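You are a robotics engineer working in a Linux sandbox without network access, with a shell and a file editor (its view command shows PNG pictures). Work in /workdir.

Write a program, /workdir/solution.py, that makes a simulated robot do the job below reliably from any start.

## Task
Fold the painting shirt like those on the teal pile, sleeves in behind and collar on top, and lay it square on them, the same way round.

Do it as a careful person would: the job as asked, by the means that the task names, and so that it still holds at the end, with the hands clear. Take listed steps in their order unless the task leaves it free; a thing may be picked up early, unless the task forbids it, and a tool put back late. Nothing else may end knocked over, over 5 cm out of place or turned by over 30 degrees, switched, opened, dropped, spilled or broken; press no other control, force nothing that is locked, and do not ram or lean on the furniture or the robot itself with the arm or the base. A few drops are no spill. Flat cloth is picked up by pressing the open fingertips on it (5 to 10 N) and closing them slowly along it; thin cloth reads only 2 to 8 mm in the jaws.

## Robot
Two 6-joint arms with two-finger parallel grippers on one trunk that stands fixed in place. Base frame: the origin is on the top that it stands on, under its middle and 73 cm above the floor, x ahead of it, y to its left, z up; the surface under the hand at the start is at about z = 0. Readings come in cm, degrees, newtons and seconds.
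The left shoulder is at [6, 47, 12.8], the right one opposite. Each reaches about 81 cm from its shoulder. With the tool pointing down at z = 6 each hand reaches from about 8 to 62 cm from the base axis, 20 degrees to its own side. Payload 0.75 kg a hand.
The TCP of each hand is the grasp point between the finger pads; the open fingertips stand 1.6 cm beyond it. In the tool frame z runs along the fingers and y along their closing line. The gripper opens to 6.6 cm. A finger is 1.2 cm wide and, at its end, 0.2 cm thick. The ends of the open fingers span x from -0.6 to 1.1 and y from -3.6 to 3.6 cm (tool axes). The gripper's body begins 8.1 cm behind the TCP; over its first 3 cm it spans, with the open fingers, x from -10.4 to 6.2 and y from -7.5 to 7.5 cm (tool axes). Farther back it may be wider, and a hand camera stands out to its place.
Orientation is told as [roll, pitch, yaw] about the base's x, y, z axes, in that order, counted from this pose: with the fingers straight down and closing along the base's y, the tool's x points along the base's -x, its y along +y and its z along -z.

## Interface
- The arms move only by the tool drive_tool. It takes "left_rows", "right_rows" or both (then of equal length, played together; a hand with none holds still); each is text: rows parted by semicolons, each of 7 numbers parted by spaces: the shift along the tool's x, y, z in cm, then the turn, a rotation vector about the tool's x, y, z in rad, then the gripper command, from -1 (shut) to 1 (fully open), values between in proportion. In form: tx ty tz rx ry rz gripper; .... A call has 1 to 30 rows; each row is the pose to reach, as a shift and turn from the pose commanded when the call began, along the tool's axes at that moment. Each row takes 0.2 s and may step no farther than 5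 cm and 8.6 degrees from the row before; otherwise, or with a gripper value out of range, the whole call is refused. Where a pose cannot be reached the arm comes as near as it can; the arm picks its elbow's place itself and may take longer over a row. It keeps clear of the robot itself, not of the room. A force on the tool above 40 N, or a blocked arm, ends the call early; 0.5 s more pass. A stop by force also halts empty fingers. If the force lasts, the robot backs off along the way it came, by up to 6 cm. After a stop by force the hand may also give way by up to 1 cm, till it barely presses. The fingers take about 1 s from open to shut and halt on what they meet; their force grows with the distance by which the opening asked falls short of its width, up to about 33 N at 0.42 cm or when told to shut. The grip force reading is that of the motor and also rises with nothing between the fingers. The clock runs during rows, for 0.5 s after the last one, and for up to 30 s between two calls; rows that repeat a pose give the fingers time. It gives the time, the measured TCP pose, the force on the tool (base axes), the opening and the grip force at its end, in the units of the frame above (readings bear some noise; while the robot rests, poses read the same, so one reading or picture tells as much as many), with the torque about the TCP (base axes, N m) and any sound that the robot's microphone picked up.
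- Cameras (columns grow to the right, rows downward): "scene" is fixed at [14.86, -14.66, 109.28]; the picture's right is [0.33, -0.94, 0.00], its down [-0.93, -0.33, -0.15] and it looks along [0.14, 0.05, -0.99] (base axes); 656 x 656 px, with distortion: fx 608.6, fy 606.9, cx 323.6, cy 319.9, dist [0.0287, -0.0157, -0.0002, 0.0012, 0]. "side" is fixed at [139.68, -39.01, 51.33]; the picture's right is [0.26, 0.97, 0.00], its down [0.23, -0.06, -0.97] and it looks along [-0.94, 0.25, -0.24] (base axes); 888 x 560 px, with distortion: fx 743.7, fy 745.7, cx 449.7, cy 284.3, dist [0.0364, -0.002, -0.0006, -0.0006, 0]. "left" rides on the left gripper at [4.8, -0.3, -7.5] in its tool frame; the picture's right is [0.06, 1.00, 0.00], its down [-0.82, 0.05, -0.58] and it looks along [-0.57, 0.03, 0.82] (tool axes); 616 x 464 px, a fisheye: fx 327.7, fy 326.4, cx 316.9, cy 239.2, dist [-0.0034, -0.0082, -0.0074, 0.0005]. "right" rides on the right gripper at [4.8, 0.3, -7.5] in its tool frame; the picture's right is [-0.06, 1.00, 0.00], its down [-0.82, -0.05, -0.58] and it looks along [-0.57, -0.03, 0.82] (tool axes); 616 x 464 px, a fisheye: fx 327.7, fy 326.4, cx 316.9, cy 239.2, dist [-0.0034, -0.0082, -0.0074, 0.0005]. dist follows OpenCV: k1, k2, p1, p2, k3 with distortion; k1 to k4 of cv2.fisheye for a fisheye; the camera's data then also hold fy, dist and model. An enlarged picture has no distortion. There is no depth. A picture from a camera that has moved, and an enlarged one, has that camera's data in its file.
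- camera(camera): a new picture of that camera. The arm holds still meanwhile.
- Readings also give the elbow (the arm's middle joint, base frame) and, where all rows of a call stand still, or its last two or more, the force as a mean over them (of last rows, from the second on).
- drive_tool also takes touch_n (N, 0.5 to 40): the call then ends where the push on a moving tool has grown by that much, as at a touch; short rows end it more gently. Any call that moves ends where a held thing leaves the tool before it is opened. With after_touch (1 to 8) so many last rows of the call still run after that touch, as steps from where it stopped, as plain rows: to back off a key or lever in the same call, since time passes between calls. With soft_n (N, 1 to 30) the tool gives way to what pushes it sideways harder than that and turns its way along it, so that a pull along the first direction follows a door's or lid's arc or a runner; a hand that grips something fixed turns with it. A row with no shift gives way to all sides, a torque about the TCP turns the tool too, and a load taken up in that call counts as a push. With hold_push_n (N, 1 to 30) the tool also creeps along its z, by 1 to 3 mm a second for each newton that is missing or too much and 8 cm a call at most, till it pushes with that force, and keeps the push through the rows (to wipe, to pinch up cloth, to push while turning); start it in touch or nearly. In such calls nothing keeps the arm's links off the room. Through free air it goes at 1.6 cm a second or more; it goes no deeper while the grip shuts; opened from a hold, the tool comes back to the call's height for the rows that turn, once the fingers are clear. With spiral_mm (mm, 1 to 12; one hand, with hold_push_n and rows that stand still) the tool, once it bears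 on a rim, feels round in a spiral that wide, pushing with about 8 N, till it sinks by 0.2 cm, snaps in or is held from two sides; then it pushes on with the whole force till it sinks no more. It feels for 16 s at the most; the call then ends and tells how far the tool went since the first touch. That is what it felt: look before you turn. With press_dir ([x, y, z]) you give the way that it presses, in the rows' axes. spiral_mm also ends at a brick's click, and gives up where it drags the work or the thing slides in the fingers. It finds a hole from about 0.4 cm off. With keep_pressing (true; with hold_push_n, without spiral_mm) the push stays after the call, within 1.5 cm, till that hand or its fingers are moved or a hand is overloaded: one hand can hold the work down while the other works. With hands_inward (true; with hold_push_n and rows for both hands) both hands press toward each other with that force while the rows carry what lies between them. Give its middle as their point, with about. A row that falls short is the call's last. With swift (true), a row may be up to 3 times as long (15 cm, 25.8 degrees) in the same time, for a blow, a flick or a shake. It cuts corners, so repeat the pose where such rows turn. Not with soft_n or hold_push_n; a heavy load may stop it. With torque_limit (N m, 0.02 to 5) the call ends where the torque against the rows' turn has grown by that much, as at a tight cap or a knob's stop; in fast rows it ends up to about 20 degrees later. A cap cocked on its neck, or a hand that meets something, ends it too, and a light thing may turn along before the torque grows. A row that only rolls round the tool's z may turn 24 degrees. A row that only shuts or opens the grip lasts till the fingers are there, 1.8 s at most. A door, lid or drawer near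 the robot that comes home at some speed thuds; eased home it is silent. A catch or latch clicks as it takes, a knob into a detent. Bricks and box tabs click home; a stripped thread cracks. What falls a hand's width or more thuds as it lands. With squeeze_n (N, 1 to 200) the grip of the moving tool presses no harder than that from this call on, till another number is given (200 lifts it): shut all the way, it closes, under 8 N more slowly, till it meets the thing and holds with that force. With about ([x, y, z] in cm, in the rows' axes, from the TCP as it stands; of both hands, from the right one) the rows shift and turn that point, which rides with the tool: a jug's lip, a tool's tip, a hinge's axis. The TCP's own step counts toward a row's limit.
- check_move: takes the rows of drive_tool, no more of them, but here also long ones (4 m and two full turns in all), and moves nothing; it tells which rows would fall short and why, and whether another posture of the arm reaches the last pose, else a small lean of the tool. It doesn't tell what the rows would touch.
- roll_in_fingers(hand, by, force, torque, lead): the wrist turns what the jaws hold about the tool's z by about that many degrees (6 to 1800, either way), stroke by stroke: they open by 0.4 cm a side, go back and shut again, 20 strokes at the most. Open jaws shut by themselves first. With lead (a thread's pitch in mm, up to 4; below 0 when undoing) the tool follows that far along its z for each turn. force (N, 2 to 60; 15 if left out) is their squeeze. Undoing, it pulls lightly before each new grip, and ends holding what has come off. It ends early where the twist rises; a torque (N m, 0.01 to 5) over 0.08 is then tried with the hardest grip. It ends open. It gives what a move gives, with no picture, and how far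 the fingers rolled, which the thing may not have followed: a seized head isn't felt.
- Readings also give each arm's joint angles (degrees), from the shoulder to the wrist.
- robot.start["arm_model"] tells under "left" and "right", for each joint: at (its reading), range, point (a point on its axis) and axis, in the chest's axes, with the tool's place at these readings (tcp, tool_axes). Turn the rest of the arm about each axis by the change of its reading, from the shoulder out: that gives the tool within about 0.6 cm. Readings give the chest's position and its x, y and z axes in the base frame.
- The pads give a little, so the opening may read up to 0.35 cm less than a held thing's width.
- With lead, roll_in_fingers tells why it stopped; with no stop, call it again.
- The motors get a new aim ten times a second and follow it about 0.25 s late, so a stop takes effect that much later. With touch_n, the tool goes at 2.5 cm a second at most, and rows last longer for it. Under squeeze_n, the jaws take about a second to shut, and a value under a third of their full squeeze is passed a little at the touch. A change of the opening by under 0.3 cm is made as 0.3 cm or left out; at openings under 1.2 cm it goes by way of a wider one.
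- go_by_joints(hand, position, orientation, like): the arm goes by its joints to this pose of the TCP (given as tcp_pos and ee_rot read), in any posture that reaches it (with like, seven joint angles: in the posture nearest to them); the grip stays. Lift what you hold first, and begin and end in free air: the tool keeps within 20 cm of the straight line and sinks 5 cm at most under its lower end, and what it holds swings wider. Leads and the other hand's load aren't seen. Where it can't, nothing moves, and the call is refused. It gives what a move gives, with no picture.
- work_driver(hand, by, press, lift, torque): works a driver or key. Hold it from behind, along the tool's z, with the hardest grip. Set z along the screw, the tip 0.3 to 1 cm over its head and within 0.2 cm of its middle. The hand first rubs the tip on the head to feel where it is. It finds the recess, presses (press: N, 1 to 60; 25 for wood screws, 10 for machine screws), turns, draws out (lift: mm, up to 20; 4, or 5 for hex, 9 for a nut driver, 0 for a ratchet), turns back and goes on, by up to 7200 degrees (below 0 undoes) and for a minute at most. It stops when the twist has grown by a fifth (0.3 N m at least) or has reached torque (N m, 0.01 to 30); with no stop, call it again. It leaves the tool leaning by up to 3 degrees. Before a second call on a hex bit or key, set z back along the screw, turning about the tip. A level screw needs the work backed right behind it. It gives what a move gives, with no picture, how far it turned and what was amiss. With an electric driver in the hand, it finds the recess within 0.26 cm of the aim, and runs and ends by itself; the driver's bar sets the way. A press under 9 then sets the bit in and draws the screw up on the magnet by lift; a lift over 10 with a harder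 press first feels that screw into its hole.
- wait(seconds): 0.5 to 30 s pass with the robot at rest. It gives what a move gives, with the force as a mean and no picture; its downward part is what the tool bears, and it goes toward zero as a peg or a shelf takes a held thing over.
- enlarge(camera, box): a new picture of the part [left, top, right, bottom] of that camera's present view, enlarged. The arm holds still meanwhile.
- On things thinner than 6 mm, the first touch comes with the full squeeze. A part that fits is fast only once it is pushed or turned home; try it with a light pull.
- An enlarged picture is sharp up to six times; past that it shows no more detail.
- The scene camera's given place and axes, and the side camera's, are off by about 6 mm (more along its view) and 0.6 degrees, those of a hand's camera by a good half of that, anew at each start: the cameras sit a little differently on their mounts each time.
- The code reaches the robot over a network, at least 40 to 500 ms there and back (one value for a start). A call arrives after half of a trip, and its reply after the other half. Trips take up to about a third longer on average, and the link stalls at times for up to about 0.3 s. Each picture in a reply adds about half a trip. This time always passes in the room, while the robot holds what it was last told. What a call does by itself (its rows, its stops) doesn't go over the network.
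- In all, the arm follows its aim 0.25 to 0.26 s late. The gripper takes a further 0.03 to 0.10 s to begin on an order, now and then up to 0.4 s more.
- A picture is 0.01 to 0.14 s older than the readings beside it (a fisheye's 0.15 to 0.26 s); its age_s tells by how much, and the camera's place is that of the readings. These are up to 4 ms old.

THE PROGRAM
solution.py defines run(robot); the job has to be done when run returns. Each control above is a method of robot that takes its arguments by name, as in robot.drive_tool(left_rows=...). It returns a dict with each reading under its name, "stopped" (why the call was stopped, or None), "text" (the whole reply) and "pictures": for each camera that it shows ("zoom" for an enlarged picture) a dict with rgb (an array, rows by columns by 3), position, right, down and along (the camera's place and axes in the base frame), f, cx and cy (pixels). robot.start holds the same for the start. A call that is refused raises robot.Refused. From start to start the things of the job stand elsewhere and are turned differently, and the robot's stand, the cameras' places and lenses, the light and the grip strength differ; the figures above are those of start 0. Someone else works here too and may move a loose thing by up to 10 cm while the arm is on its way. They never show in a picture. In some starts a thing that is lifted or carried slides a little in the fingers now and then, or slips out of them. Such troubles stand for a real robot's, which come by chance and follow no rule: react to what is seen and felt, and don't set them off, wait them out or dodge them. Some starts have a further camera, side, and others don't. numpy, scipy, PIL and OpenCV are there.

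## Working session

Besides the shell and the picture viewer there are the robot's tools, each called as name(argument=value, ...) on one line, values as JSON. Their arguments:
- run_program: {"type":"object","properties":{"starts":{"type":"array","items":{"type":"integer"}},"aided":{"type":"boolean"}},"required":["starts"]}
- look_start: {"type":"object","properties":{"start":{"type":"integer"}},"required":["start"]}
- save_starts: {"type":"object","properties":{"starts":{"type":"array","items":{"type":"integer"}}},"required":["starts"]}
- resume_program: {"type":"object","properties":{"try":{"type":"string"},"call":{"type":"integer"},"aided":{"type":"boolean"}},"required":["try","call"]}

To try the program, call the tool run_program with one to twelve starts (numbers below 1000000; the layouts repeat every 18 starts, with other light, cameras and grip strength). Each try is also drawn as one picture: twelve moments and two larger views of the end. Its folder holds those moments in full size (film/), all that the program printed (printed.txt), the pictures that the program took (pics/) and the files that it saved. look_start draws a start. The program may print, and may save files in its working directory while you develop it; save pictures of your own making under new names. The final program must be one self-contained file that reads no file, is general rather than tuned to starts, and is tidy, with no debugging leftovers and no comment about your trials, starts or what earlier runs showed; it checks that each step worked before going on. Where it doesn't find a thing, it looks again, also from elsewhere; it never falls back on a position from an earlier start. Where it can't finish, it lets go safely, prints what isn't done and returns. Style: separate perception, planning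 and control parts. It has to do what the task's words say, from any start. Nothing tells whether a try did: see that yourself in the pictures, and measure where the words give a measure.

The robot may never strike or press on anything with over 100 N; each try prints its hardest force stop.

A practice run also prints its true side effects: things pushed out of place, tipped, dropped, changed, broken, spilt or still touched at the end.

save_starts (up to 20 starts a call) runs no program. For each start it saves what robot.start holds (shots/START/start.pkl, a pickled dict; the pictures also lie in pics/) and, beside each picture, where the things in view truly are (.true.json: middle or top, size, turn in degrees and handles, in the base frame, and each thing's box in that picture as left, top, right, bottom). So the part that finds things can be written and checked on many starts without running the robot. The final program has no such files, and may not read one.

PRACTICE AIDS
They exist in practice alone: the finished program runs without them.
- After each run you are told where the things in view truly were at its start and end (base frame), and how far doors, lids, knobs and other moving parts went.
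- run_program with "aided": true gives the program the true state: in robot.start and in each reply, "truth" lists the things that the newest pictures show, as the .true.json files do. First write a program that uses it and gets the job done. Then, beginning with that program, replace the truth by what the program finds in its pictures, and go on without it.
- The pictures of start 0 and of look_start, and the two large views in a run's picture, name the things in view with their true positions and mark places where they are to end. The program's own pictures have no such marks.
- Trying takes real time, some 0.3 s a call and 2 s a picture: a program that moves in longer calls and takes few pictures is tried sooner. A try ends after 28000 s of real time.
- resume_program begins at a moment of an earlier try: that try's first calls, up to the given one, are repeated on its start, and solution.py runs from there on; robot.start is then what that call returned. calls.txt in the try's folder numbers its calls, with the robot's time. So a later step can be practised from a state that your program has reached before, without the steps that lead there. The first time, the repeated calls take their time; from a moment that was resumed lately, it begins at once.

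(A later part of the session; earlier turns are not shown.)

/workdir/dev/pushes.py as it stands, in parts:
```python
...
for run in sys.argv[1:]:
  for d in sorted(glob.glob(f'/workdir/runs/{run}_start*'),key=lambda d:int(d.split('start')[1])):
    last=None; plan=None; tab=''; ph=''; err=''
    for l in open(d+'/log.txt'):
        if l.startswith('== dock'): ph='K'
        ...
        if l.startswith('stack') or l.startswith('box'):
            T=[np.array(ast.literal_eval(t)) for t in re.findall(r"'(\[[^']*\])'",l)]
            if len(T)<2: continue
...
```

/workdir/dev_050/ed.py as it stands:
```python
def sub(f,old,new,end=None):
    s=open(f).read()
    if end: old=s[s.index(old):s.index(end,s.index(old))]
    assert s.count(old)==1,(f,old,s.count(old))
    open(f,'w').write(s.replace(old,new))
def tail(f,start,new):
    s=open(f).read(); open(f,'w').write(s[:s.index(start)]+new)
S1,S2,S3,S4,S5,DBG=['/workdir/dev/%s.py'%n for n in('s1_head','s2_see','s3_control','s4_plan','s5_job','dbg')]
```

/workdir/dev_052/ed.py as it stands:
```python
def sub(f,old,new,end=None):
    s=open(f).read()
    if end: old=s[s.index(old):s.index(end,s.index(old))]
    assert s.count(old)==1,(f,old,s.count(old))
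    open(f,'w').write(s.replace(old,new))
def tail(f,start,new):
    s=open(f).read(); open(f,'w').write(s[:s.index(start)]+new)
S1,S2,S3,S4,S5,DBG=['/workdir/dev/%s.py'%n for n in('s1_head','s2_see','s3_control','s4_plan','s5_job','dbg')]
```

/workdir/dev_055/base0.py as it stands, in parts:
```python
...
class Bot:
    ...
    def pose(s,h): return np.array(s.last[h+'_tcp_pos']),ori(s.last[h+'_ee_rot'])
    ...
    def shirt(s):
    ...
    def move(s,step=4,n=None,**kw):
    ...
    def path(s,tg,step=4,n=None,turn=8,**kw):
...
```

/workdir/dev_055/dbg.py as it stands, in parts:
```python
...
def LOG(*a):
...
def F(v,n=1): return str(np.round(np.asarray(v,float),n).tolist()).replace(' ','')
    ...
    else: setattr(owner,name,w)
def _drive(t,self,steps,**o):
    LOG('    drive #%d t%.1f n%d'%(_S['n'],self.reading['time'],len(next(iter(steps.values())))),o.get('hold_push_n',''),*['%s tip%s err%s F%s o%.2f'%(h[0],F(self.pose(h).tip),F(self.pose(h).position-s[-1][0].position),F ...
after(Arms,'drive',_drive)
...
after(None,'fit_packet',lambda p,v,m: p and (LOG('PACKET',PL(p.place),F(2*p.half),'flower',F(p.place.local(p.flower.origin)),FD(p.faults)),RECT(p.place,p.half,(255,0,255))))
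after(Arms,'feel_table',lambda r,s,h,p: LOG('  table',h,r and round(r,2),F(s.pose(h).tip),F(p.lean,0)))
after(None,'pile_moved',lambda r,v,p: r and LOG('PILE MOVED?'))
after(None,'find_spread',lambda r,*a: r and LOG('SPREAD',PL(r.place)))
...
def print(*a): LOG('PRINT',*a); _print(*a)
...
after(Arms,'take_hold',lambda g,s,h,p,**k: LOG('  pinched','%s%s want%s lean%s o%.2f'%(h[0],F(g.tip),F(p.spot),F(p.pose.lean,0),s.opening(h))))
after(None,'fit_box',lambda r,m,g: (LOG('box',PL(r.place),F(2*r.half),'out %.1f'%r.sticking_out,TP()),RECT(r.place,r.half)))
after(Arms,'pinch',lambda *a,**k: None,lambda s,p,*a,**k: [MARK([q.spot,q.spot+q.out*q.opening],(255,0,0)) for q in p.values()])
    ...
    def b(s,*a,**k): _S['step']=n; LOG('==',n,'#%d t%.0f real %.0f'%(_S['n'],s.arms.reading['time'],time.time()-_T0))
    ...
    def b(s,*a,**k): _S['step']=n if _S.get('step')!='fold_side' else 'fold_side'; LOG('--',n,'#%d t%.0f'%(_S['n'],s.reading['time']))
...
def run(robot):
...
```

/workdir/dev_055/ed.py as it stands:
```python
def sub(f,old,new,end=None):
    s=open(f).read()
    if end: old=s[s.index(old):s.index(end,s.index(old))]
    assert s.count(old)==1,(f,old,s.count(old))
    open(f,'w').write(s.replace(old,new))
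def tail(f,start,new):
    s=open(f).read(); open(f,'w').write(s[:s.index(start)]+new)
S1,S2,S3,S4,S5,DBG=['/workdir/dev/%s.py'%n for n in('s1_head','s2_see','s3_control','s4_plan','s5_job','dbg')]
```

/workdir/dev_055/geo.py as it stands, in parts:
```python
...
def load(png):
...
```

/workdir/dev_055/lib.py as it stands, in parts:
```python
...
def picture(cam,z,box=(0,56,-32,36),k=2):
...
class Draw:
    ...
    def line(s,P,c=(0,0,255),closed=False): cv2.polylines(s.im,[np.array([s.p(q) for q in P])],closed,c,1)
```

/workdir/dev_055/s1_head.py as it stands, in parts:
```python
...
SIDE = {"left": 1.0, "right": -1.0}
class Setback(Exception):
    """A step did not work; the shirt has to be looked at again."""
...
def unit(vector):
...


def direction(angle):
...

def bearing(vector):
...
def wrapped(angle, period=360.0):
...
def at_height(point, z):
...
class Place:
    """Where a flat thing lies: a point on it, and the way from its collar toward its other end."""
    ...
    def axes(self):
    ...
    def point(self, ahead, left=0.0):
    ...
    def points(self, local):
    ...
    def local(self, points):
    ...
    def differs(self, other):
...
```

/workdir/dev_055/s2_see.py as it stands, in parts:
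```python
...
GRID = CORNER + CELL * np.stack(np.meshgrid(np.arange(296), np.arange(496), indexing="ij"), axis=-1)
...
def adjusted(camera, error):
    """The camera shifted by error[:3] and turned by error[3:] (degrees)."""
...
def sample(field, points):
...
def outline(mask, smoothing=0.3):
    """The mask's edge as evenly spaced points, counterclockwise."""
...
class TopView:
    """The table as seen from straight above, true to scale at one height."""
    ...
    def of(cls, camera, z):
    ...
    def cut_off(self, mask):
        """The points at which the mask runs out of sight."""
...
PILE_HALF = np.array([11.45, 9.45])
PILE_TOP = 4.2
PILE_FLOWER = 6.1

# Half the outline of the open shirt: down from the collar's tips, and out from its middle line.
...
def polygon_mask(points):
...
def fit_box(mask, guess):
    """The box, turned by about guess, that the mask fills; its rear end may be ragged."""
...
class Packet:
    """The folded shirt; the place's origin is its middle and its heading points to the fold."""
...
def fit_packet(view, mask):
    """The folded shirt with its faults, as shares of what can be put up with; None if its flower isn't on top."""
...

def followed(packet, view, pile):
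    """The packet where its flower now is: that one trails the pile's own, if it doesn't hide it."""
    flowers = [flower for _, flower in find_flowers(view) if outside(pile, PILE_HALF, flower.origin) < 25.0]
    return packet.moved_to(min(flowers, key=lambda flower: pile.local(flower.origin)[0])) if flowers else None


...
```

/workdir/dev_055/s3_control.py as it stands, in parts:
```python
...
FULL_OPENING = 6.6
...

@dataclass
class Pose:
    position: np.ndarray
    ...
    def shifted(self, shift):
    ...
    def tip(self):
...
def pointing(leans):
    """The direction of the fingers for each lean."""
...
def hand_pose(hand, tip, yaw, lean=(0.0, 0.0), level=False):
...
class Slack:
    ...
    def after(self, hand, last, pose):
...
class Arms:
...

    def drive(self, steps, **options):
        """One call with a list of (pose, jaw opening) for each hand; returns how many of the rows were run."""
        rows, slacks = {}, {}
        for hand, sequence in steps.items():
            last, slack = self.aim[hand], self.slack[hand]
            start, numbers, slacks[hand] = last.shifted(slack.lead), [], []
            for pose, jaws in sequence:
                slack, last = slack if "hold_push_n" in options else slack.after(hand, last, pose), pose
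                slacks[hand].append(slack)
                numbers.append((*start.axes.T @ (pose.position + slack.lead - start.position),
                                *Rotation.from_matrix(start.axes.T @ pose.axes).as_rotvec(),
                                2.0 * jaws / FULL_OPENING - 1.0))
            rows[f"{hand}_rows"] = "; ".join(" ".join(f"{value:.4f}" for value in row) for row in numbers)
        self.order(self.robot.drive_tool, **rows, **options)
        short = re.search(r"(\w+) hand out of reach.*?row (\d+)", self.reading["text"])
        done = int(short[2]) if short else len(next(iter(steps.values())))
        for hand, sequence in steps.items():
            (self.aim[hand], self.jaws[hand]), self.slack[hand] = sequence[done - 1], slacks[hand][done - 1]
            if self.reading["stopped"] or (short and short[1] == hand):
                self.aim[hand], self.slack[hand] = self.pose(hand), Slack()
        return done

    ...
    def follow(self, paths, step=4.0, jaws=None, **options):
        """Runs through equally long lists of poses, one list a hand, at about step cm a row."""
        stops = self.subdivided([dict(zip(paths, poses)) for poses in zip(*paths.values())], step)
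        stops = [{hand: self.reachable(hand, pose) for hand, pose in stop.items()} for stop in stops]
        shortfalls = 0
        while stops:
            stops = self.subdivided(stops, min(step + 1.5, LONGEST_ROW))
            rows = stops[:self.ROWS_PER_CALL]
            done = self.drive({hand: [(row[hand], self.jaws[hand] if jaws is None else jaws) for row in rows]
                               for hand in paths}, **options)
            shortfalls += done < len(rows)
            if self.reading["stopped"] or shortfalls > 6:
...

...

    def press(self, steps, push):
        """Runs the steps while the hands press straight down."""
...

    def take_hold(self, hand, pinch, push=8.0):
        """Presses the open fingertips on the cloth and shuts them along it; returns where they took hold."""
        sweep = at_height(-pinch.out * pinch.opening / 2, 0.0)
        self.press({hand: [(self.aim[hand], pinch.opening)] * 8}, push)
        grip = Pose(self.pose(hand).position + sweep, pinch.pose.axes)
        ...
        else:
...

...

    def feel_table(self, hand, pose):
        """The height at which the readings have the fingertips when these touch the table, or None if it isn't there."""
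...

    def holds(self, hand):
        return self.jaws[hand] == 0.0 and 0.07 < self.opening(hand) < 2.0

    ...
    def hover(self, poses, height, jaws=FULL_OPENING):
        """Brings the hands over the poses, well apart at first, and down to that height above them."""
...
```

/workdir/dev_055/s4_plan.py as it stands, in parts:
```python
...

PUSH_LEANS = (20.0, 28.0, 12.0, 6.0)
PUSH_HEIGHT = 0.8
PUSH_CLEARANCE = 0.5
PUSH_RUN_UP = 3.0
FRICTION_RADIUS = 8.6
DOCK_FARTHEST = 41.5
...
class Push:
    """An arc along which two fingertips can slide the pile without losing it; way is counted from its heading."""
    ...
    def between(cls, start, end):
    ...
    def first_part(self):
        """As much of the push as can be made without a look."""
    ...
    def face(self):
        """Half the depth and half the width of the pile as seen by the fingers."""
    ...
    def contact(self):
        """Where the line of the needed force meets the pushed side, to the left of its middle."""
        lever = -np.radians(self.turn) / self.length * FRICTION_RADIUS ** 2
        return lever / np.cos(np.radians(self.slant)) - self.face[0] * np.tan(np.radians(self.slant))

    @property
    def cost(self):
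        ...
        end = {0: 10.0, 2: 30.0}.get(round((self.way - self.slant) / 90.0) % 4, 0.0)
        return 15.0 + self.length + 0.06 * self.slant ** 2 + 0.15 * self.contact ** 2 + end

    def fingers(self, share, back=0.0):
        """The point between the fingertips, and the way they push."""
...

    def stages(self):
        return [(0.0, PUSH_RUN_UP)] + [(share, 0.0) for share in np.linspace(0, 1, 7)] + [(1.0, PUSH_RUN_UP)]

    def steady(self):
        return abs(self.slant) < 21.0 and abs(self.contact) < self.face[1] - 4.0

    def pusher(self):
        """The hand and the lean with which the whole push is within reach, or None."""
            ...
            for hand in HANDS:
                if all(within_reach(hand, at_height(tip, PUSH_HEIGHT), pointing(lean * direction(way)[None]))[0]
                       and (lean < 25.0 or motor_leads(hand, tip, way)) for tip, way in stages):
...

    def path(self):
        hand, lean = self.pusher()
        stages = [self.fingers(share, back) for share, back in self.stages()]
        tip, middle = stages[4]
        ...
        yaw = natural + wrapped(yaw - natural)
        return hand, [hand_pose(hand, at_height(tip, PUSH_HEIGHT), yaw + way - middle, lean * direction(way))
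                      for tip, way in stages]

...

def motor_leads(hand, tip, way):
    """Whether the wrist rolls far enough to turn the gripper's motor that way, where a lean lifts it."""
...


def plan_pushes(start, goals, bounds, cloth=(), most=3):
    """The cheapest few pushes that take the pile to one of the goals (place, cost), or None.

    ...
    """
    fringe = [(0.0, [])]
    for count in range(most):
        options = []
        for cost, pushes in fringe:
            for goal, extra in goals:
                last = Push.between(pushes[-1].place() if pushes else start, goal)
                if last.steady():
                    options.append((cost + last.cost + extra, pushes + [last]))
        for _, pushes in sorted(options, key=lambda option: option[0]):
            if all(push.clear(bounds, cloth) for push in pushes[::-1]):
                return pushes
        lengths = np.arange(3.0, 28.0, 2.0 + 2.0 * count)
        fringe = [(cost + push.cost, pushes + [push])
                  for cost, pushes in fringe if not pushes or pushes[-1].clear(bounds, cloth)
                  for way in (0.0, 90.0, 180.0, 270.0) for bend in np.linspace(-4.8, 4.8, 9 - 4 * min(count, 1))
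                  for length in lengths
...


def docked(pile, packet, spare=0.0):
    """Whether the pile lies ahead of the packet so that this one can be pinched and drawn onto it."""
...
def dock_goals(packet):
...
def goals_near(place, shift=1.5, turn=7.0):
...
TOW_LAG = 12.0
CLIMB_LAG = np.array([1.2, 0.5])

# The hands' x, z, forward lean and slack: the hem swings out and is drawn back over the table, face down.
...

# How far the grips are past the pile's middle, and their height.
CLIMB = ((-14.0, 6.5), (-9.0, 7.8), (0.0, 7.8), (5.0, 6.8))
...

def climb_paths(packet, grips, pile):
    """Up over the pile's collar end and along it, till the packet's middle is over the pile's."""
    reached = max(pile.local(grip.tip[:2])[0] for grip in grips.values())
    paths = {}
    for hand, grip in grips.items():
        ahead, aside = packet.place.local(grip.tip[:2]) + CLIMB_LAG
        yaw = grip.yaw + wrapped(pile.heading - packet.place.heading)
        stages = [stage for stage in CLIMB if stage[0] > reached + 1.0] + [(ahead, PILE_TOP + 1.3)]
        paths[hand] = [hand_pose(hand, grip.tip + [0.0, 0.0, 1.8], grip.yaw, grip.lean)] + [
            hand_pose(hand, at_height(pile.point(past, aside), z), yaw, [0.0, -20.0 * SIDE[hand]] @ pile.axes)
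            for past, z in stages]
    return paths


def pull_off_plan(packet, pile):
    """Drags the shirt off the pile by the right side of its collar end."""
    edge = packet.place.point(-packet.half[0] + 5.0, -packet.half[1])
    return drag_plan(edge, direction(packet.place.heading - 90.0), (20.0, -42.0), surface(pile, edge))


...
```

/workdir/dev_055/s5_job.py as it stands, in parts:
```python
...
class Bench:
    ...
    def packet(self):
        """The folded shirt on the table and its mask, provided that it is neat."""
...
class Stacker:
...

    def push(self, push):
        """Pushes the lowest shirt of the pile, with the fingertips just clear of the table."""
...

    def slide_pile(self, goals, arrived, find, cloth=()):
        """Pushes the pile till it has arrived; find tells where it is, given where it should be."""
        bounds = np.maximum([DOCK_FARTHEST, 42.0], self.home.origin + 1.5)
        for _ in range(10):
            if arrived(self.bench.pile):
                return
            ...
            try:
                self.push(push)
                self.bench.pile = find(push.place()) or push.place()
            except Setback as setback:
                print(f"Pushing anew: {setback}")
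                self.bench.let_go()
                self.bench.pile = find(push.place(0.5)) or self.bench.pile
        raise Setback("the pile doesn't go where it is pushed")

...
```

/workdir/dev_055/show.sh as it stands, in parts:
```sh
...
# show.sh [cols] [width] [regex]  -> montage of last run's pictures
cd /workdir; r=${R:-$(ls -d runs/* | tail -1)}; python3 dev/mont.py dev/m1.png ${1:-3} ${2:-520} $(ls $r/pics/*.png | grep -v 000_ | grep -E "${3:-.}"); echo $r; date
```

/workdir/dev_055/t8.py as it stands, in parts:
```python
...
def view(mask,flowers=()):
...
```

```bash
cd /workdir/dev && cat lib.py clear.py | head -70 && cat > e1.py <<'E'
from ed import *
# --- control: pressing is an option of drive
sub(S3,'''    def drive(self, steps, **options):
        """One call with a list of (pose, jaw opening) for each hand; returns how many of the rows were run."""
        rows, slacks = {}, {}
''','''    def drive(self, steps, push=None, **options):
        """One call with a list of (pose, jaw opening) for each hand; returns how many of the rows were run.

        With push, the hands press straight down with that force meanwhile.
        """
        rows, slacks = {}, {}
        if push is not None:
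            down = unit(sum(self.aim[hand].axes.T @ [0.0, 0.0, -1.0] for hand in steps))
            options.update(hold_push_n=push, press_dir=down.tolist())
''')
sub(S3,'    def press(self, steps, push):','',end='    def take_hold')
s=open(S3).read().replace('self.press(','self.drive('); open(S3,'w').write(s)
sub(S3,'    def feel_table','''    def sweep(self, hand, path, push=4.0):
        """Takes the open fingertips along the path on the table; just above it, if the path begins past its edge."""
        self.hover({hand: path[0]}, 1.0)
        self.drive({hand: [(self.aim[hand], FULL_OPENING)] * 9}, push)
        height = self.pose(hand).tip[2]
        if height > 2.0:
            raise Setback("the fingertips have come down on something")
        if height > -0.5:
            self.follow({hand: [pose.shifted([0, 0, 1.0]) for pose in path[1:]]}, step=1.2, push=push)
        else:
            self.move({hand: path[0].shifted([0, 0, 12.0])})
            self.hover({hand: path[0]}, 0.0)
            self.follow({hand: path[1:]}, step=1.2)
        self.move({hand: path[-1].shifted([0, 0, 13.0])})

''',end='    def holds')
# --- planner
sub(S4,'''PUSH_LEANS = (20.0, 28.0, 12.0, 6.0)
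PUSH_HEIGHT = 0.8
PUSH_CLEARANCE = 0.5
PUSH_RUN_UP = 3.0
''','''PUSH_LEANS = (20.0, 28.0, 15.0, 35.0)
PUSH_TILT = 6.0
PUSH_HEIGHT = 1.1
PUSH_RUN_UP = 2.5
MOST_SLANT = 5.0
''')
sub(S4,'0.06 * self.slant ** 2 + 0.15','0.3 * self.slant ** 2 + 0.15')
sub(S4,'''        lever = -np.radians(self.turn) / self.length * FRICTION_RADIUS ** 2
        return lever / np.cos(np.radians(self.slant)) - self.face[0] * np.tan(np.radians(self.slant))
''','''        return -np.radians(self.turn) / self.length * FRICTION_RADIUS ** 2
''')
sub(S4,'''    def stages(self):
        return [(0.0, PUSH_RUN_UP)] +''','''    def stages(self, run_up=PUSH_RUN_UP):
        return [(0.0, run_up)] +''')
sub(S4,'abs(self.slant) < 21.0 and','abs(self.slant) < MOST_SLANT and')
sub(S4,'pointing(lean * direction(way)[None]))[0]','pointing(push_lean(lean, way)[None]))[0]')
sub(S4,'''    def path(self):
        hand, lean = self.pusher()
        stages = [self.fingers(share, back) for share, back in self.stages()]''','''    def path(self, run_up):
        hand, lean = self.pusher()
        stages = [self.fingers(share, back) for share, back in self.stages(run_up)]''')
sub(S4,'yaw + way - middle, lean * direction(way))','yaw + way - middle, push_lean(lean, way))')
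sub(S4,'def motor_leads','''def push_lean(lean, way):
    """The fingertips lead, so that they meet the lowest shirt alone; the one nearer the table's edge is kept higher."""
    across = direction(way - 90.0)
    return lean * direction(way) + PUSH_TILT * across[0] * across


def motor_leads''')
sub(S4,'''        options = []
        for cost, pushes in fringe:
            for goal, extra in goals:
                last = Push.between(pushes[-1].place() if pushes else start, goal)
                if last.steady():
                    options.append((cost + last.cost + extra, pushes + [last]))
''','''        options = []
        for cost, pushes in fringe:
            place = pushes[-1].place() if pushes else start
            slants = bearing((origins - place.origin).T) - (headings + place.heading) / 2
            for goal, extra in (goals[k] for k in np.flatnonzero(np.abs(wrapped(slants, 90.0)) < MOST_SLANT)):
                last = Push.between(place, goal)
                if last.steady():
                    options.append((cost + last.cost + extra, pushes + [last]))
''')
sub(S4,'''    fringe = [(0.0, [])]
''','''    origins, headings = np.array([goal.origin for goal, _ in goals]), np.array([goal.heading for goal, _ in goals])
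    fringe = [(0.0, [])]
''')
sub(S4,'for way in (0.0, 90.0, 180.0, 270.0) for bend in np.linspace(-4.8, 4.8, 9 - 4 * min(count, 1))',
       'for way in (0.0, 90.0, 180.0, 270.0) for bend in np.linspace(-4.2, 4.2, 15 - 8 * min(count, 1))')
sub(S4,'lengths = np.arange(3.0, 28.0, 2.0 + 2.0 * count)','lengths = np.arange(3.0, 30.0, 1.5 + 2.5 * count)')
sub(S5,'    def push(self, push):','',end='    def slide_pile')
sub(S5,'''        for _ in range(10):
            if arrived(self.bench.pile):''','''        run_up = PUSH_RUN_UP
        for _ in range(10):
            if arrived(self.bench.pile):''')
sub(S5,'''                self.push(push)
                self.bench.pile = find(push.place()) or push.place()
''','''                self.arms.sweep(*push.path(run_up))
                self.bench.pile, run_up = find(push.place()) or push.place(), PUSH_RUN_UP
''')
sub(S5,'self.bench.pile = find(push.place(0.5)) or self.bench.pile','self.bench.pile, run_up = find(push.place(0.5)) or self.bench.pile, run_up + 2.0')
sub(DBG,"after(Arms,'feel_table',lambda r,s,h,p: LOG('  table',h,r and round(r,2),F(s.pose(h).tip),F(p.lean,0)))\n","after(Arms,'sweep',lambda *a,**k: None,lambda s,h,p: LOG('  table',h,'?',F(p[0].tip),F(p[0].lean,0)))\n")
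sub(DBG,"o.get('hold_push_n',''),","o.get('hold_push_n',push or ''),")
sub(DBG,"def _drive(t,self,steps,**o):","def _drive(t,self,steps,push=None,**o):")
E
python3 e1.py && cat > t9.py <<'E'
from lib import *
import json,sys
H=np.array([11.,9.3])
def S(r): return r and ' | '.join('%s w%d s%d l%.0f t%.0f c%.1f'%(p.pusher()[0][0]+str(int(p.pusher()[1])),wrapped(p.way-p.slant),p.slant,p.length,p.turn,p.contact) for p in r)+str(np.round([*r[-1].place().origin,r[-1].place().heading]))
def home_of(s):
    T=sum([json.load(open(f'/workdir/shots/{s}/pics/000_{c}.true.json'))['things'] for c in ('scene','side','left') if os.path.exists(f'/workdir/shots/{s}/pics/000_{c}.true.json')],[])
    t=[t for t in T if 'folded' in t['name']][0]; return Place(np.array(t['centre'][:2]),wrapped(t['yaw']-90))
import os
def sim(pile,goals,arrived,b,cloth,rng):
    out=[]
    for k in range(10):
        if arrived(pile): return pile,out
        t=time.time(); r=plan_pushes(pile,goals,b,cloth)
        if r is None: return None,out+['NONE from '+str(np.round([*pile.origin,pile.heading]))]
        p=r[0].first_part(); out.append('%s w%d l%.0f t%.0f%s'%(p.pusher()[0][0]+str(int(p.pusher()[1])),wrapped(p.way-p.slant),p.length,p.turn,' (%.0fs)'%(time.time()-t) if time.time()-t>1.5 else ''))
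        q=Push(p.start,p.way-0.65*p.slant+rng.normal(0,3),p.length-rng.uniform(0,2),p.turn+rng.normal(0,3.5)).place(); pile=q
    return None,out
if __name__=='__main__':
  for s in range(18):
    rng=np.random.default_rng(s+int(sys.argv[1])); hd=30+rng.uniform(-7,7); pk=Packet(Place(np.array([15.3,-12.3])+rng.uniform(-1,1,2)*[1,2],hd),H,0,0)
    cloth=outline(polygon_mask(pk.place.points(H*[[1,1],[1,-1],[-1,-1],[-1,1]])))[::4]
    home=home_of(s); b=np.maximum([DOCK_FARTHEST,42],home.origin+1.5)
    d,o=sim(home,dock_goals(pk),lambda p:docked(p,pk),b,cloth,rng); o2=''
    if d is not None: e,o2=sim(Place(d.point(0.8),d.heading),goals_near(home),lambda p: np.all(np.less(p.differs(home),(3.0,15.0))),b,(),rng)
    print(s,np.round([*home.origin,home.heading]),' | '.join(o),d and np.round([*d.origin,d.heading]),'<<>>',' | '.join(o2))
E
time python3 t9.py 0
```

```text
import time,glob,sys,json,pickle
sys.path.insert(0,'/workdir/dev')
from geo import load; from mont import mont
exec(''.join(open(f).read() for f in sorted(glob.glob('/workdir/dev/s[0-9]_*.py'))))
def picture(cam,z,box=(0,56,-32,36),k=2):
    px=project(cam,lifted(GRID,z)).astype('f4'); im=cv2.remap(np.ascontiguousarray(cam['rgb'][...,::-1]),px[...,0],px[...,1],cv2.INTER_LINEAR); return im
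class Draw:
    def __init__(s,im,box=(0,56,-32,36),k=1.5):
        s.b=box; s.k=k/CELL; i0,i1,j0,j1=[int((v-CORNER[n//2])/CELL) for n,v in enumerate(box)]
        s.im=cv2.resize(im[i0:i1,j0:j1][::-1,::-1],None,fx=k,fy=k)
    def p(s,q): return (int((s.b[3]-q[1]-CELL/2)*s.k),int((s.b[1]-q[0]-CELL/2)*s.k))
    def dot(s,q,c=(0,0,255),r=2): cv2.circle(s.im,s.p(q),r,c,-1)
    def line(s,P,c=(0,0,255),closed=False): cv2.polylines(s.im,[np.array([s.p(q) for q in P])],closed,c,1)
import numpy as np
def caps(hand,p,SH):
    A=p.axes; T=p.position; L=lambda x,y,z:T+A@np.array([x,y,z],float)
    W=L(0,0,-20); d=W-SH[hand]; n=np.linalg.norm(d); u=d/n
    up=np.array([0,0,1.])-u*u[2]; up/=np.linalg.norm(up); E=SH[hand]+d/2+up*np.sqrt(max(30.3**2-n*n/4,0))
    return [(L(0,-5.5,-9.6),L(0,5.5,-9.6),2.4),(L(-8.2,0,-9.6),L(4.2,0,-8.5),2.3),(L(0,0,-9.6),W,3.2),(W,E,3.2),(E,SH[hand],4),(L(0,0,1),L(0,0,-8),1.5)]
def seg(a,b,c,d):
    s=np.linspace(0,1,15)[:,None]; P=a+s*(b-a); Q=c+s*(d-c); return np.linalg.norm(P[:,None]-Q[None],axis=-1).min()
def gap(pl,pr,SH): return min(seg(a,b,c,d)-r-q for a,b,r in caps('left',pl,SH) for c,d,q in caps('right',pr,SH))
def mast(hand,p,SH): return min(seg(a,b,np.zeros(3),np.array([7,-7,50.]))-r-2 for a,b,r in caps(hand,p,SH))
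def floor(hand,p,SH): return min(min(a[2],b[2])-r for a,b,r in caps(hand,p,SH)[:4])
0 [34. 48. 14.] l20 w-90 l20 t-23 | l20 w-90 l30 t36 [41.  3. 25.] <<>> r28 w90 l21 t-25 | l20 w90 l26 t14 | l20 w-180 l3 t-3 | l20 w-180 l3 t1
1 [31. 48. -8.] l20 w-90 l27 t22 | l20 w-90 l21 t15 [38.  3. 31.] <<>> r20 w90 l15 t-18 | r20 w90 l3 t0 | l15 w90 l31 t-22
2 [ 31.  43. -12.] l20 w-90 l21 t20 | l15 w-90 l27 t32 | r20 w90 l12 t-50 | l20 w-90 l7 t33 [39.  5. 28.] <<>> r35 w90 l22 t-14 | l20 w90 l18 t-25
3 [39. 35. -6.] l20 w-90 l15 t11 | l20 w-90 l6 t-11 | l20 w-90 l13 t34 [41.  4. 23.] <<>> r35 w90 l24 t-29 | l20 w90 l8 t4
4 [31. 38. -2.] l20 w-90 l16 t15 | l20 w-90 l21 t19 | r28 w90 l6 t7 [36.  8. 39.] <<>> r20 w90 l14 t-32 | l20 w90 l19 t-4
5 [ 28.  35. -10.] l20 w-90 l28 t51 | l20 w-90 l6 t-11 [40.  4. 33.] <<>> r28 w90 l20 t-12 | l20 w90 l15 t-27 | l20 w-180 l2 t-1
6 [41. 52.  9.] l20 w-90 l27 t-32 | l20 w-90 l26 t45 [41.  2. 28.] <<>> r35 w90 l24 t-43 | l20 w90 l27 t28
7 [32. 36. -8.] l20 w-90 l13 t14 | l20 w-90 l14 t32 | l20 w-90 l9 t-6 [40.  4. 29.] <<>> r28 w90 l16 t-10 | l15 w90 l17 t-27
8 [38. 41.  4.] l20 w-90 l21 t-13 | l20 w-90 l20 t37 [40.  3. 31.] <<>> r20 w90 l16 t-40 | l20 w90 l22 t13
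9 [ 39.  51. -24.] l20 w-90 l28 t32 | l20 w-90 l23 t21 [41.  5. 26.] <<>> r28 w90 l15 t-9 | r35 w90 l6 t-14 | l20 w90 l29 t-34
10 [32. 46.  2.] l20 w-90 l22 t12 | l20 w-90 l23 t7 [43.  5. 23.] <<>> r35 w90 l16 t-10 | r35 w90 l3 t-4 | l15 w90 l15 t18 | l20 w90 l4 t13 | l20 w90 l9 t-16
11 [32. 39. 20.] l20 w-90 l15 t-18 | l20 w-90 l24 t25 [41.  3. 27.] <<>> r20 w90 l18 t-22 | l15 w90 l20 t15
12 [ 34.  43. -25.] l20 w-90 l27 t49 | l20 w-90 l18 t7 [40.  1. 26.] <<>> r35 w90 l27 t-16 | l20 w90 l17 t-37
13 [30. 40. -8.] l20 w-90 l19 t19 | l20 w-90 l20 t19 [41.  4. 29.] <<>> r35 w90 l22 t-14 | l20 w90 l16 t-23
14 [35. 39. 14.] l20 w-90 l20 t-23 | l20 w-90 l17 t36 [38.  6. 34.] <<>> r28 w90 l20 t-47 | l20 w90 l15 t30
15 [ 34.  38. -22.] l20 w-90 l15 t24 | l20 w-90 l22 t33 | r20 w90 l9 t5 | l20 w-90 l4 t11 | l20 w-90 l6 t-19 [38.  5. 38.] <<>> r20 w90 l14 t-24 | r20 w90 l3 t-2 | l20 w90 l21 t-30
16 [31. 41.  4.] l20 w-90 l21 t12 | l20 w-90 l21 t10 [41.  3. 19.] <<>> r35 w90 l20 t0 | l20 w90 l19 t-12
17 [36. 46. -1.] l20 w-90 l26 t13 | l20 w-90 l18 t14 [40.  5. 26.] <<>> r20 w90 l16 t-20 | l15 w90 l26 t-10
real	0m8.270s
user	0m7.849s
sys	0m0.193s
```

```bash
cd /workdir/dev && cat > e2.py <<'E'
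from ed import *
sub(S4,'''CLIMB_LAG = np.array([1.2, 0.5])
''','''CLIMB_LAG = np.array([0.5, 0.2])
CLIMB_WIDEN = 0.5
''')
sub(S4,'# How far the grips are past','''# How far the grips have yet to go, and their height. Held high, the packet hardly drags at the pile's top shirt.
CLIMB = ((22.0, 8.5), (14.0, 12.5), (5.9, 12.5), (3.7, 10.0), (2.1, 7.8), (0.0, 5.5))


''',end='@dataclass\nclass Pinch')
sub(S4,'def climb_paths','''def climb_paths(packet, grips, pile):
    """Up over the pile's collar end and down along it, till the packet's middle is over the pile's."""
    paths = {}
    for hand, grip in grips.items():
        ahead, aside = packet.place.local(grip.tip[:2]) + CLIMB_LAG
        yaw = grip.yaw + wrapped(pile.heading - packet.place.heading)
        paths[hand] = [hand_pose(hand, grip.tip + [0.0, 0.0, 1.8], grip.yaw, grip.lean)] + [
            hand_pose(hand, at_height(pile.point(ahead - short, aside + SIDE[hand] * CLIMB_WIDEN), z), yaw,
                      [0.0, -20.0 * SIDE[hand]] @ pile.axes) for short, z in CLIMB]
    return paths


''',end='def pull_off_plan')
sub(S4,'(20.0, -42.0), surface','(28.0, -32.0), surface')
sub(S2,'PILE_TOP = 4.2\n','PILE_TOP = 4.2\nSTACK_TOP = 6.2\n')
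sub(S2,'def followed(','''def footprint(mask, eye, top):
    """The ground that an upright thing covers, from a mask that is true to scale at its top but takes in its sides."""
    return mask & (sample(mask, eye[:2] + (GRID - eye[:2]) * (1.0 - (top - 0.5) / eye[2])) > 0.5)


def followed(''')
E
python3 e2.py; cat > t10.py <<'E'
from lib import *
import re,ast
run=sys.argv[1]; ims=[]
for d in sorted(glob.glob(f'/workdir/runs/{run}_start*'),key=lambda d:int(d.split('start')[1])):
    L=open(d+'/log.txt').read()
    if 'ONPILE' not in L: continue
    err=np.array(ast.literal_eval(re.search(r'calib \d+ (\S+)',L)[1])); P=sorted(glob.glob(d+'/pics/*.png')); names=[p.split('_')[-1][:-4] for p in P]
    k=max(i for i in range(len(P)-2) if names[i:i+2]==['left','right']); k=next(i for i in range(k,len(P)) if names[i]=='scene')
    cam=adjusted(load(P[k]),err); view=TopView.of(cam,STACK_TOP); mask=view.shirt(); f=footprint(mask,cam['position'],STACK_TOP)
    on=re.search(r'ONPILE.*',L)[0]; pk=re.findall(r'PACKET.*',L[:L.index('ONPILE')])[-1]
    p=fit_packet(view,f); b=fit_box(f,p.place.heading)
    print(d.split('start')[1],'cut',len(view.cut_off(mask)),'table',*pk.split()[2:5],'| stack',np.round([*p.place.origin,p.place.heading],1),np.round(2*p.half,1),np.round(p.place.local(p.flower.origin),1),'out %.1f'%b.sticking_out,re.search(r'mid\S+',on)[0],re.search(r'neck\S+',on)[0],on[on.index("['"):])
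    D=Draw(picture(cam,STACK_TOP),box=(24,62,-14,24),k=2.4); D.line(outline(f),(255,0,0),True); D.line(p.place.points(p.half*[[1,1],[1,-1],[-1,-1],[-1,1]]),(255,0,255),True)
    for t,c in zip(re.findall(r"'(\[[^']*\])'",on),((0,255,255),(0,0,255))):
        v=ast.literal_eval(t); D.line(Place(np.array(v[:2]),v[2]).points(PILE_HALF*[[1,1],[1,-1],[-1,-1],[-1,1]]),c,True)
    ims.append(D.im)
while len(ims)%4: ims.append(0*ims[0])
cv2.imwrite('m1.png',np.vstack([np.hstack(ims[i:i+4]) for i in range(0,len(ims),4)]))
E
python3 t10.py 055
```

```text
0 cut 0 table [21.8,18.9] flower [4.9,-0.2] | stack [43.7  7.9 22.8] [23.  19.2] [ 3.6 -0. ] out 1.1 mid[-2.9,0.0] neck[-13.0,-1.3] ['[42.3,7.8,25.0]', '[45.5,8.4,23.0]']
1 cut 0 table [21.6,18.6] flower [4.6,-0.8] | stack [38.4  6.7 32.4] [22.4 18.3] [ 4.1 -0.6] out 0.4 mid[-1.5,0.5] neck[-11.8,-1.1] ['[36.2,6.2,31.0]', '[38.7,6.5,29.0]']
2 cut 0 table [21.9,19.2] flower [3.5,-0.4] | stack [  26.9   -0.5 -172.9] [38.4 27.7] [5.6 1.5] out 1.3 mid[-1.1,0.2] neck[-12.0,-1.3] ['[40.0,3.9,31.0]', '[42.3,4.6,35.0]']
3 cut 0 table [21.5,19.8] flower [4.8,-0.0] | stack [39.6  6.5 40.5] [22.2 19.4] [ 5.  -0.2] out 0.4 mid[-1.0,0.5] neck[-11.7,-0.3] ['[39.8,5.8,38.0]', '[41.4,6.8,41.0]']Traceback (most recent call last):
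  File "/workdir/dev/t10.py", line 11, in <module>
    p=fit_packet(view,f); b=fit_box(f,p.place.heading)
                                      ^^^^^^^
AttributeError: 'NoneType' object has no attribute 'place'
```

View /workdir/dev/m1.png

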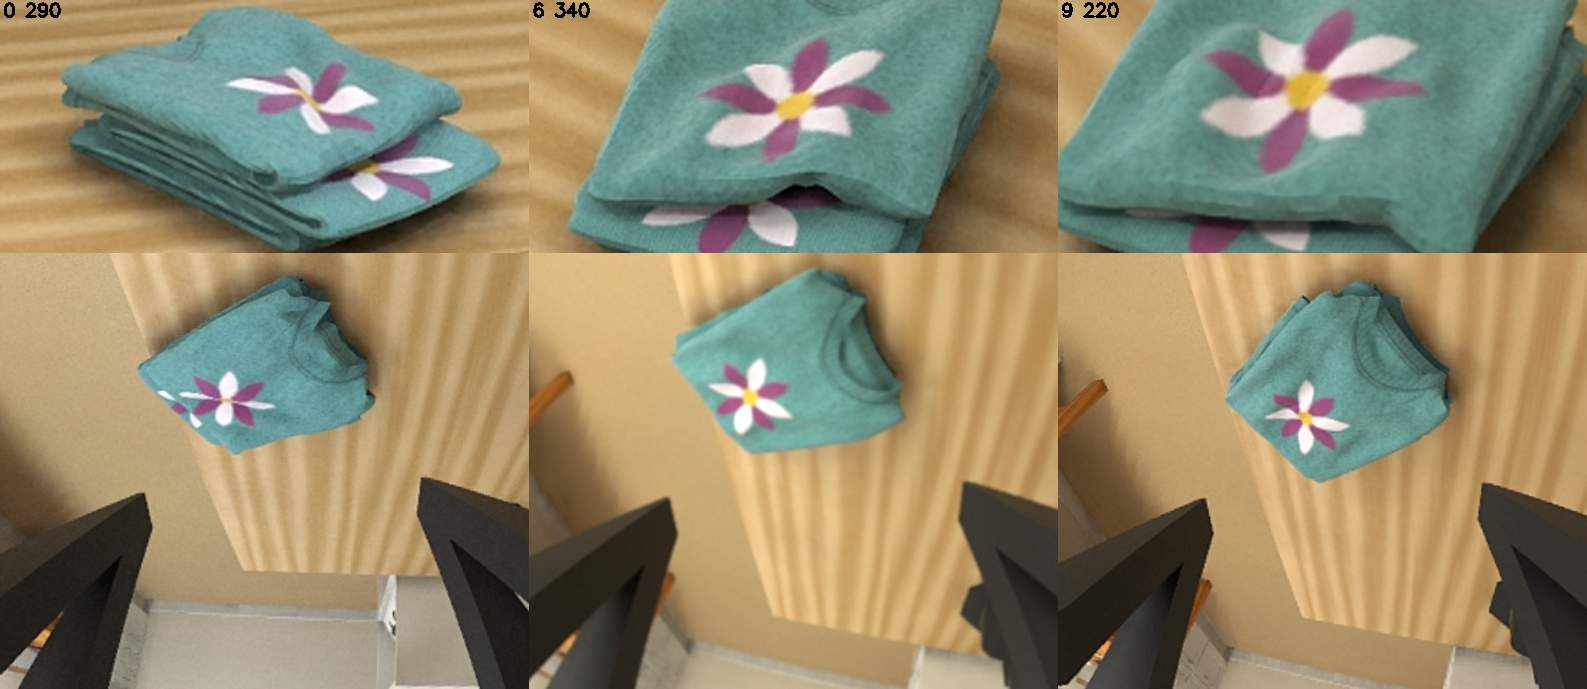

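```bash
cd /workdir/dev && python3 - <<'E'
s=open('t10.py').read()
s=s.replace("k=max(i for i in range(len(P)-2) if names[i:i+2]==['left','right']); k=next(i for i in range(k,len(P)) if names[i]=='scene')",
"V=[v for v in sorted(glob.glob(d+'/v*.png')) if 'laid' not in v]; j=[i for i,v in enumerate(V) if 'lay_on_pile' in v][int(os.environ.get('J',1))]; k=[i for i,n in enumerate(names) if n=='scene'][j+3]").replace("import re,ast","import re,ast,os")
open('t10.py','w').write(s)
E
python3 t10.py 055
```

```text
0 cut 0 table [21.8,18.9] flower [4.9,-0.2] | stack [43.7  7.9 22.8] [23.  19.2] [ 3.6 -0. ] out 1.1 mid[-2.9,0.0] neck[-13.0,-1.3] ['[42.3,7.8,25.0]', '[45.5,8.4,23.0]']
1 cut 0 table [21.6,18.6] flower [4.6,-0.8] | stack [38.4  6.7 32.4] [22.4 18.3] [ 4.1 -0.6] out 0.4 mid[-1.5,0.5] neck[-11.8,-1.1] ['[36.2,6.2,31.0]', '[38.7,6.5,29.0]']
2 cut 0 table [21.9,19.2] flower [3.5,-0.4] | stack [41.   3.1 34.9] [22.5 18.5] [3.9 0.3] out 1.2 mid[-1.1,0.2] neck[-12.0,-1.3] ['[40.0,3.9,31.0]', '[42.3,4.6,35.0]']
3 cut 0 table [21.5,19.8] flower [4.8,-0.0] | stack [39.6  6.5 40.5] [22.2 19.4] [ 5.  -0.2] out 0.4 mid[-1.0,0.5] neck[-11.7,-0.3] ['[39.8,5.8,38.0]', '[41.4,6.8,41.0]']
4 cut 0 table [22.5,20.2] flower [4.7,0.2] | stack [39.2  7.  32.4] [22.  19.5] [4.6 0.5] out 0.6 mid[-1.0,1.9] neck[-11.9,0.8] ['[38.6,5.9,29.0]', '[40.7,6.5,30.0]']
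6 cut 75 table [22.2,18.8] flower [4.7,0.7] | stack [43.7  2.5 21. ] [22.7 18.2] [3.9 0.8] out 0.6 mid[-1.5,0.3] neck[-12.1,-0.1] ['[43.0,1.9,18.0]', '[45.3,2.5,17.0]']
7 cut 39 table [22.1,19.1] flower [4.4,-0.0] | stack [43.2  4.6 39.4] [22.6 18.9] [4.1 1.1] out 1.5 mid[-1.3,0.6] neck[-12.0,-0.3] ['[41.2,5.4,34.0]', '[43.7,6.4,40.0]']
9 cut 0 table [22.8,19.5] flower [4.0,-0.2] | stack [40.   5.9 35.1] [22.4 18.9] [4.2 0.1] out 0.9 mid[-0.5,0.4] neck[-11.9,-0.4] ['[38.5,5.7,31.0]', '[40.8,6.3,32.0]']
11 cut 0 table [22.4,18.7] flower [4.9,-0.7] | stack [44.1  3.6 28.6] [22.6 18.4] [ 5.7 -0.8] out 0.4 mid[0.7,0.4] neck[-10.9,-0.1] ['[42.8,4.2,33.0]', '[44.8,3.5,25.0]']
```

View /workdir/dev/m1.png

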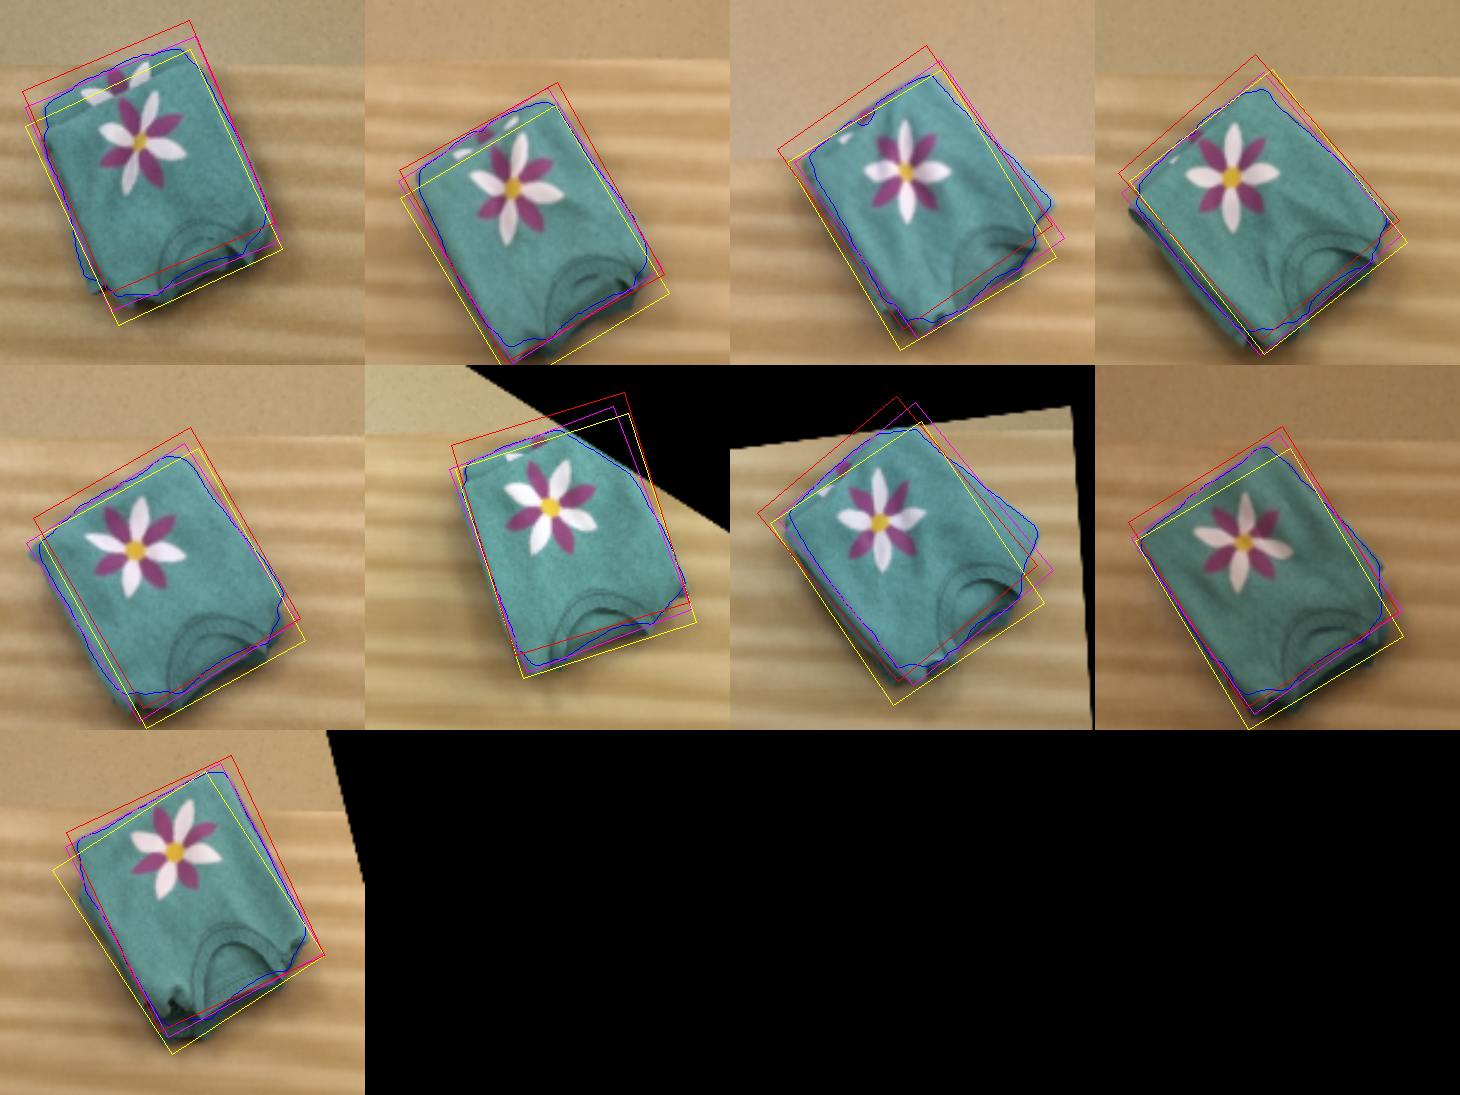

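```bash
cd /workdir && for f in runs/0[45]*_start*/log.txt; do awk -v f=$f '/^== /{st=$2} /drive #/&&/left the tool/{print f, st, $2,$3, substr($0,index($0,"tip"),110)}' $f; done | cut -c6-200; echo; grep -l "PILE MOVED" runs/05*/log.txt; ls runs | cut -c1-3 | uniq -c | tail -14 | tr '\n' ' '
```

```text
044_start0/log.txt fold_side #89 t187.6 tip[17.5,-6.9,11.3] err[-0.2,-11.3,9.7] F[-0.0,-1.0,0.0] o0.26 l tip[44.5,-7.5,2.5] err[-0.3,-4.8,0.3] F[6.0,-
044_start10/log.txt fold_side #87 t165.2 tip[16.7,19.9,5.6] err[-1.0,21.4,4.3] F[-0.0,-2.0,2.0] o0.32 r tip[44.0,16.3,1.3] err[-0.7,10.8,-0.9] F[0.0,2.
044_start7/log.txt let_go #50 t85.8 tip[34.3,14.3,11.1] err[4.3,-0.7,9.1] F[-3.0,1.0,-2.0] o0.19 r tip[34.2,-14.4,14.6] err[4.2,0.6,12.6] F[-1.0,-
047_start4/log.txt lay_out #49 t76.3 tip[30.5,12.4,7.0] err[-12.7,-2.6,-38.5] F[1.0,-2.0,1.0] o0.39 r tip[33.3,-6.6,6.1] err[-9.7,1.1,-39.1] F[2.0,
047_start7/log.txt lay_out #64 t115.8 tip[57.5,10.4,39.5] err[35.7,5.4,34.8] F[-1.0,1.0,-1.0] o0.19 r tip[57.8,-14.9,39.1] err[36.0,-6.2,34.4] F[-2.
047_start9/log.txt lay_out #56 t111.9 tip[58.3,15.1,37.6] err[36.5,7.1,33.0] F[-3.0,3.0,-3.0] o0.23 r tip[57.9,-9.4,37.8] err[36.1,-5.7,33.1] F[4.0,
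050_start3/log.txt lay_out #40 t66.9 tip[32.7,14.4,10.4] err[-10.3,1.6,-35.0] F[0.0,-0.0,-0.0] o0.37 r tip[33.9,-5.4,10.3] err[-9.1,4.6,-35.0] F[2.
052_start4/log.txt lay_out #40 t64.7 tip[30.5,14.7,11.1] err[-12.5,-0.4,-34.3] F[3.0,-4.0,1.0] o0.39 r tip[34.1,-4.4,11.1] err[-8.9,3.2,-34.1] F[1.
052_start7/log.txt lay_out #46 t84.7 tip[12.8,12.1,0.9] err[-0.0,-0.2,-0.0] F[0.0,-2.0,0.0] o0.36 r tip[10.0,-8.9,0.9] err[0.3,0.4,-0.1] F[2.0,1.0,
055_start4/log.txt lay_out #46 t79.9 tip[24.9,11.8,9.6] err[9.0,1.0,8.3] F[-1.0,-2.0,1.0] o0.27 r tip[22.9,-6.8,9.1] err[9.0,-1.0,7.9] F[0.0,1.0,-1

runs/055_start4/log.txt
     12 042       1 043      12 044       1 045       1 046      12 047       4 048       2 049      12 050      12 051      12 052       1 053       1 054      12 055 
```

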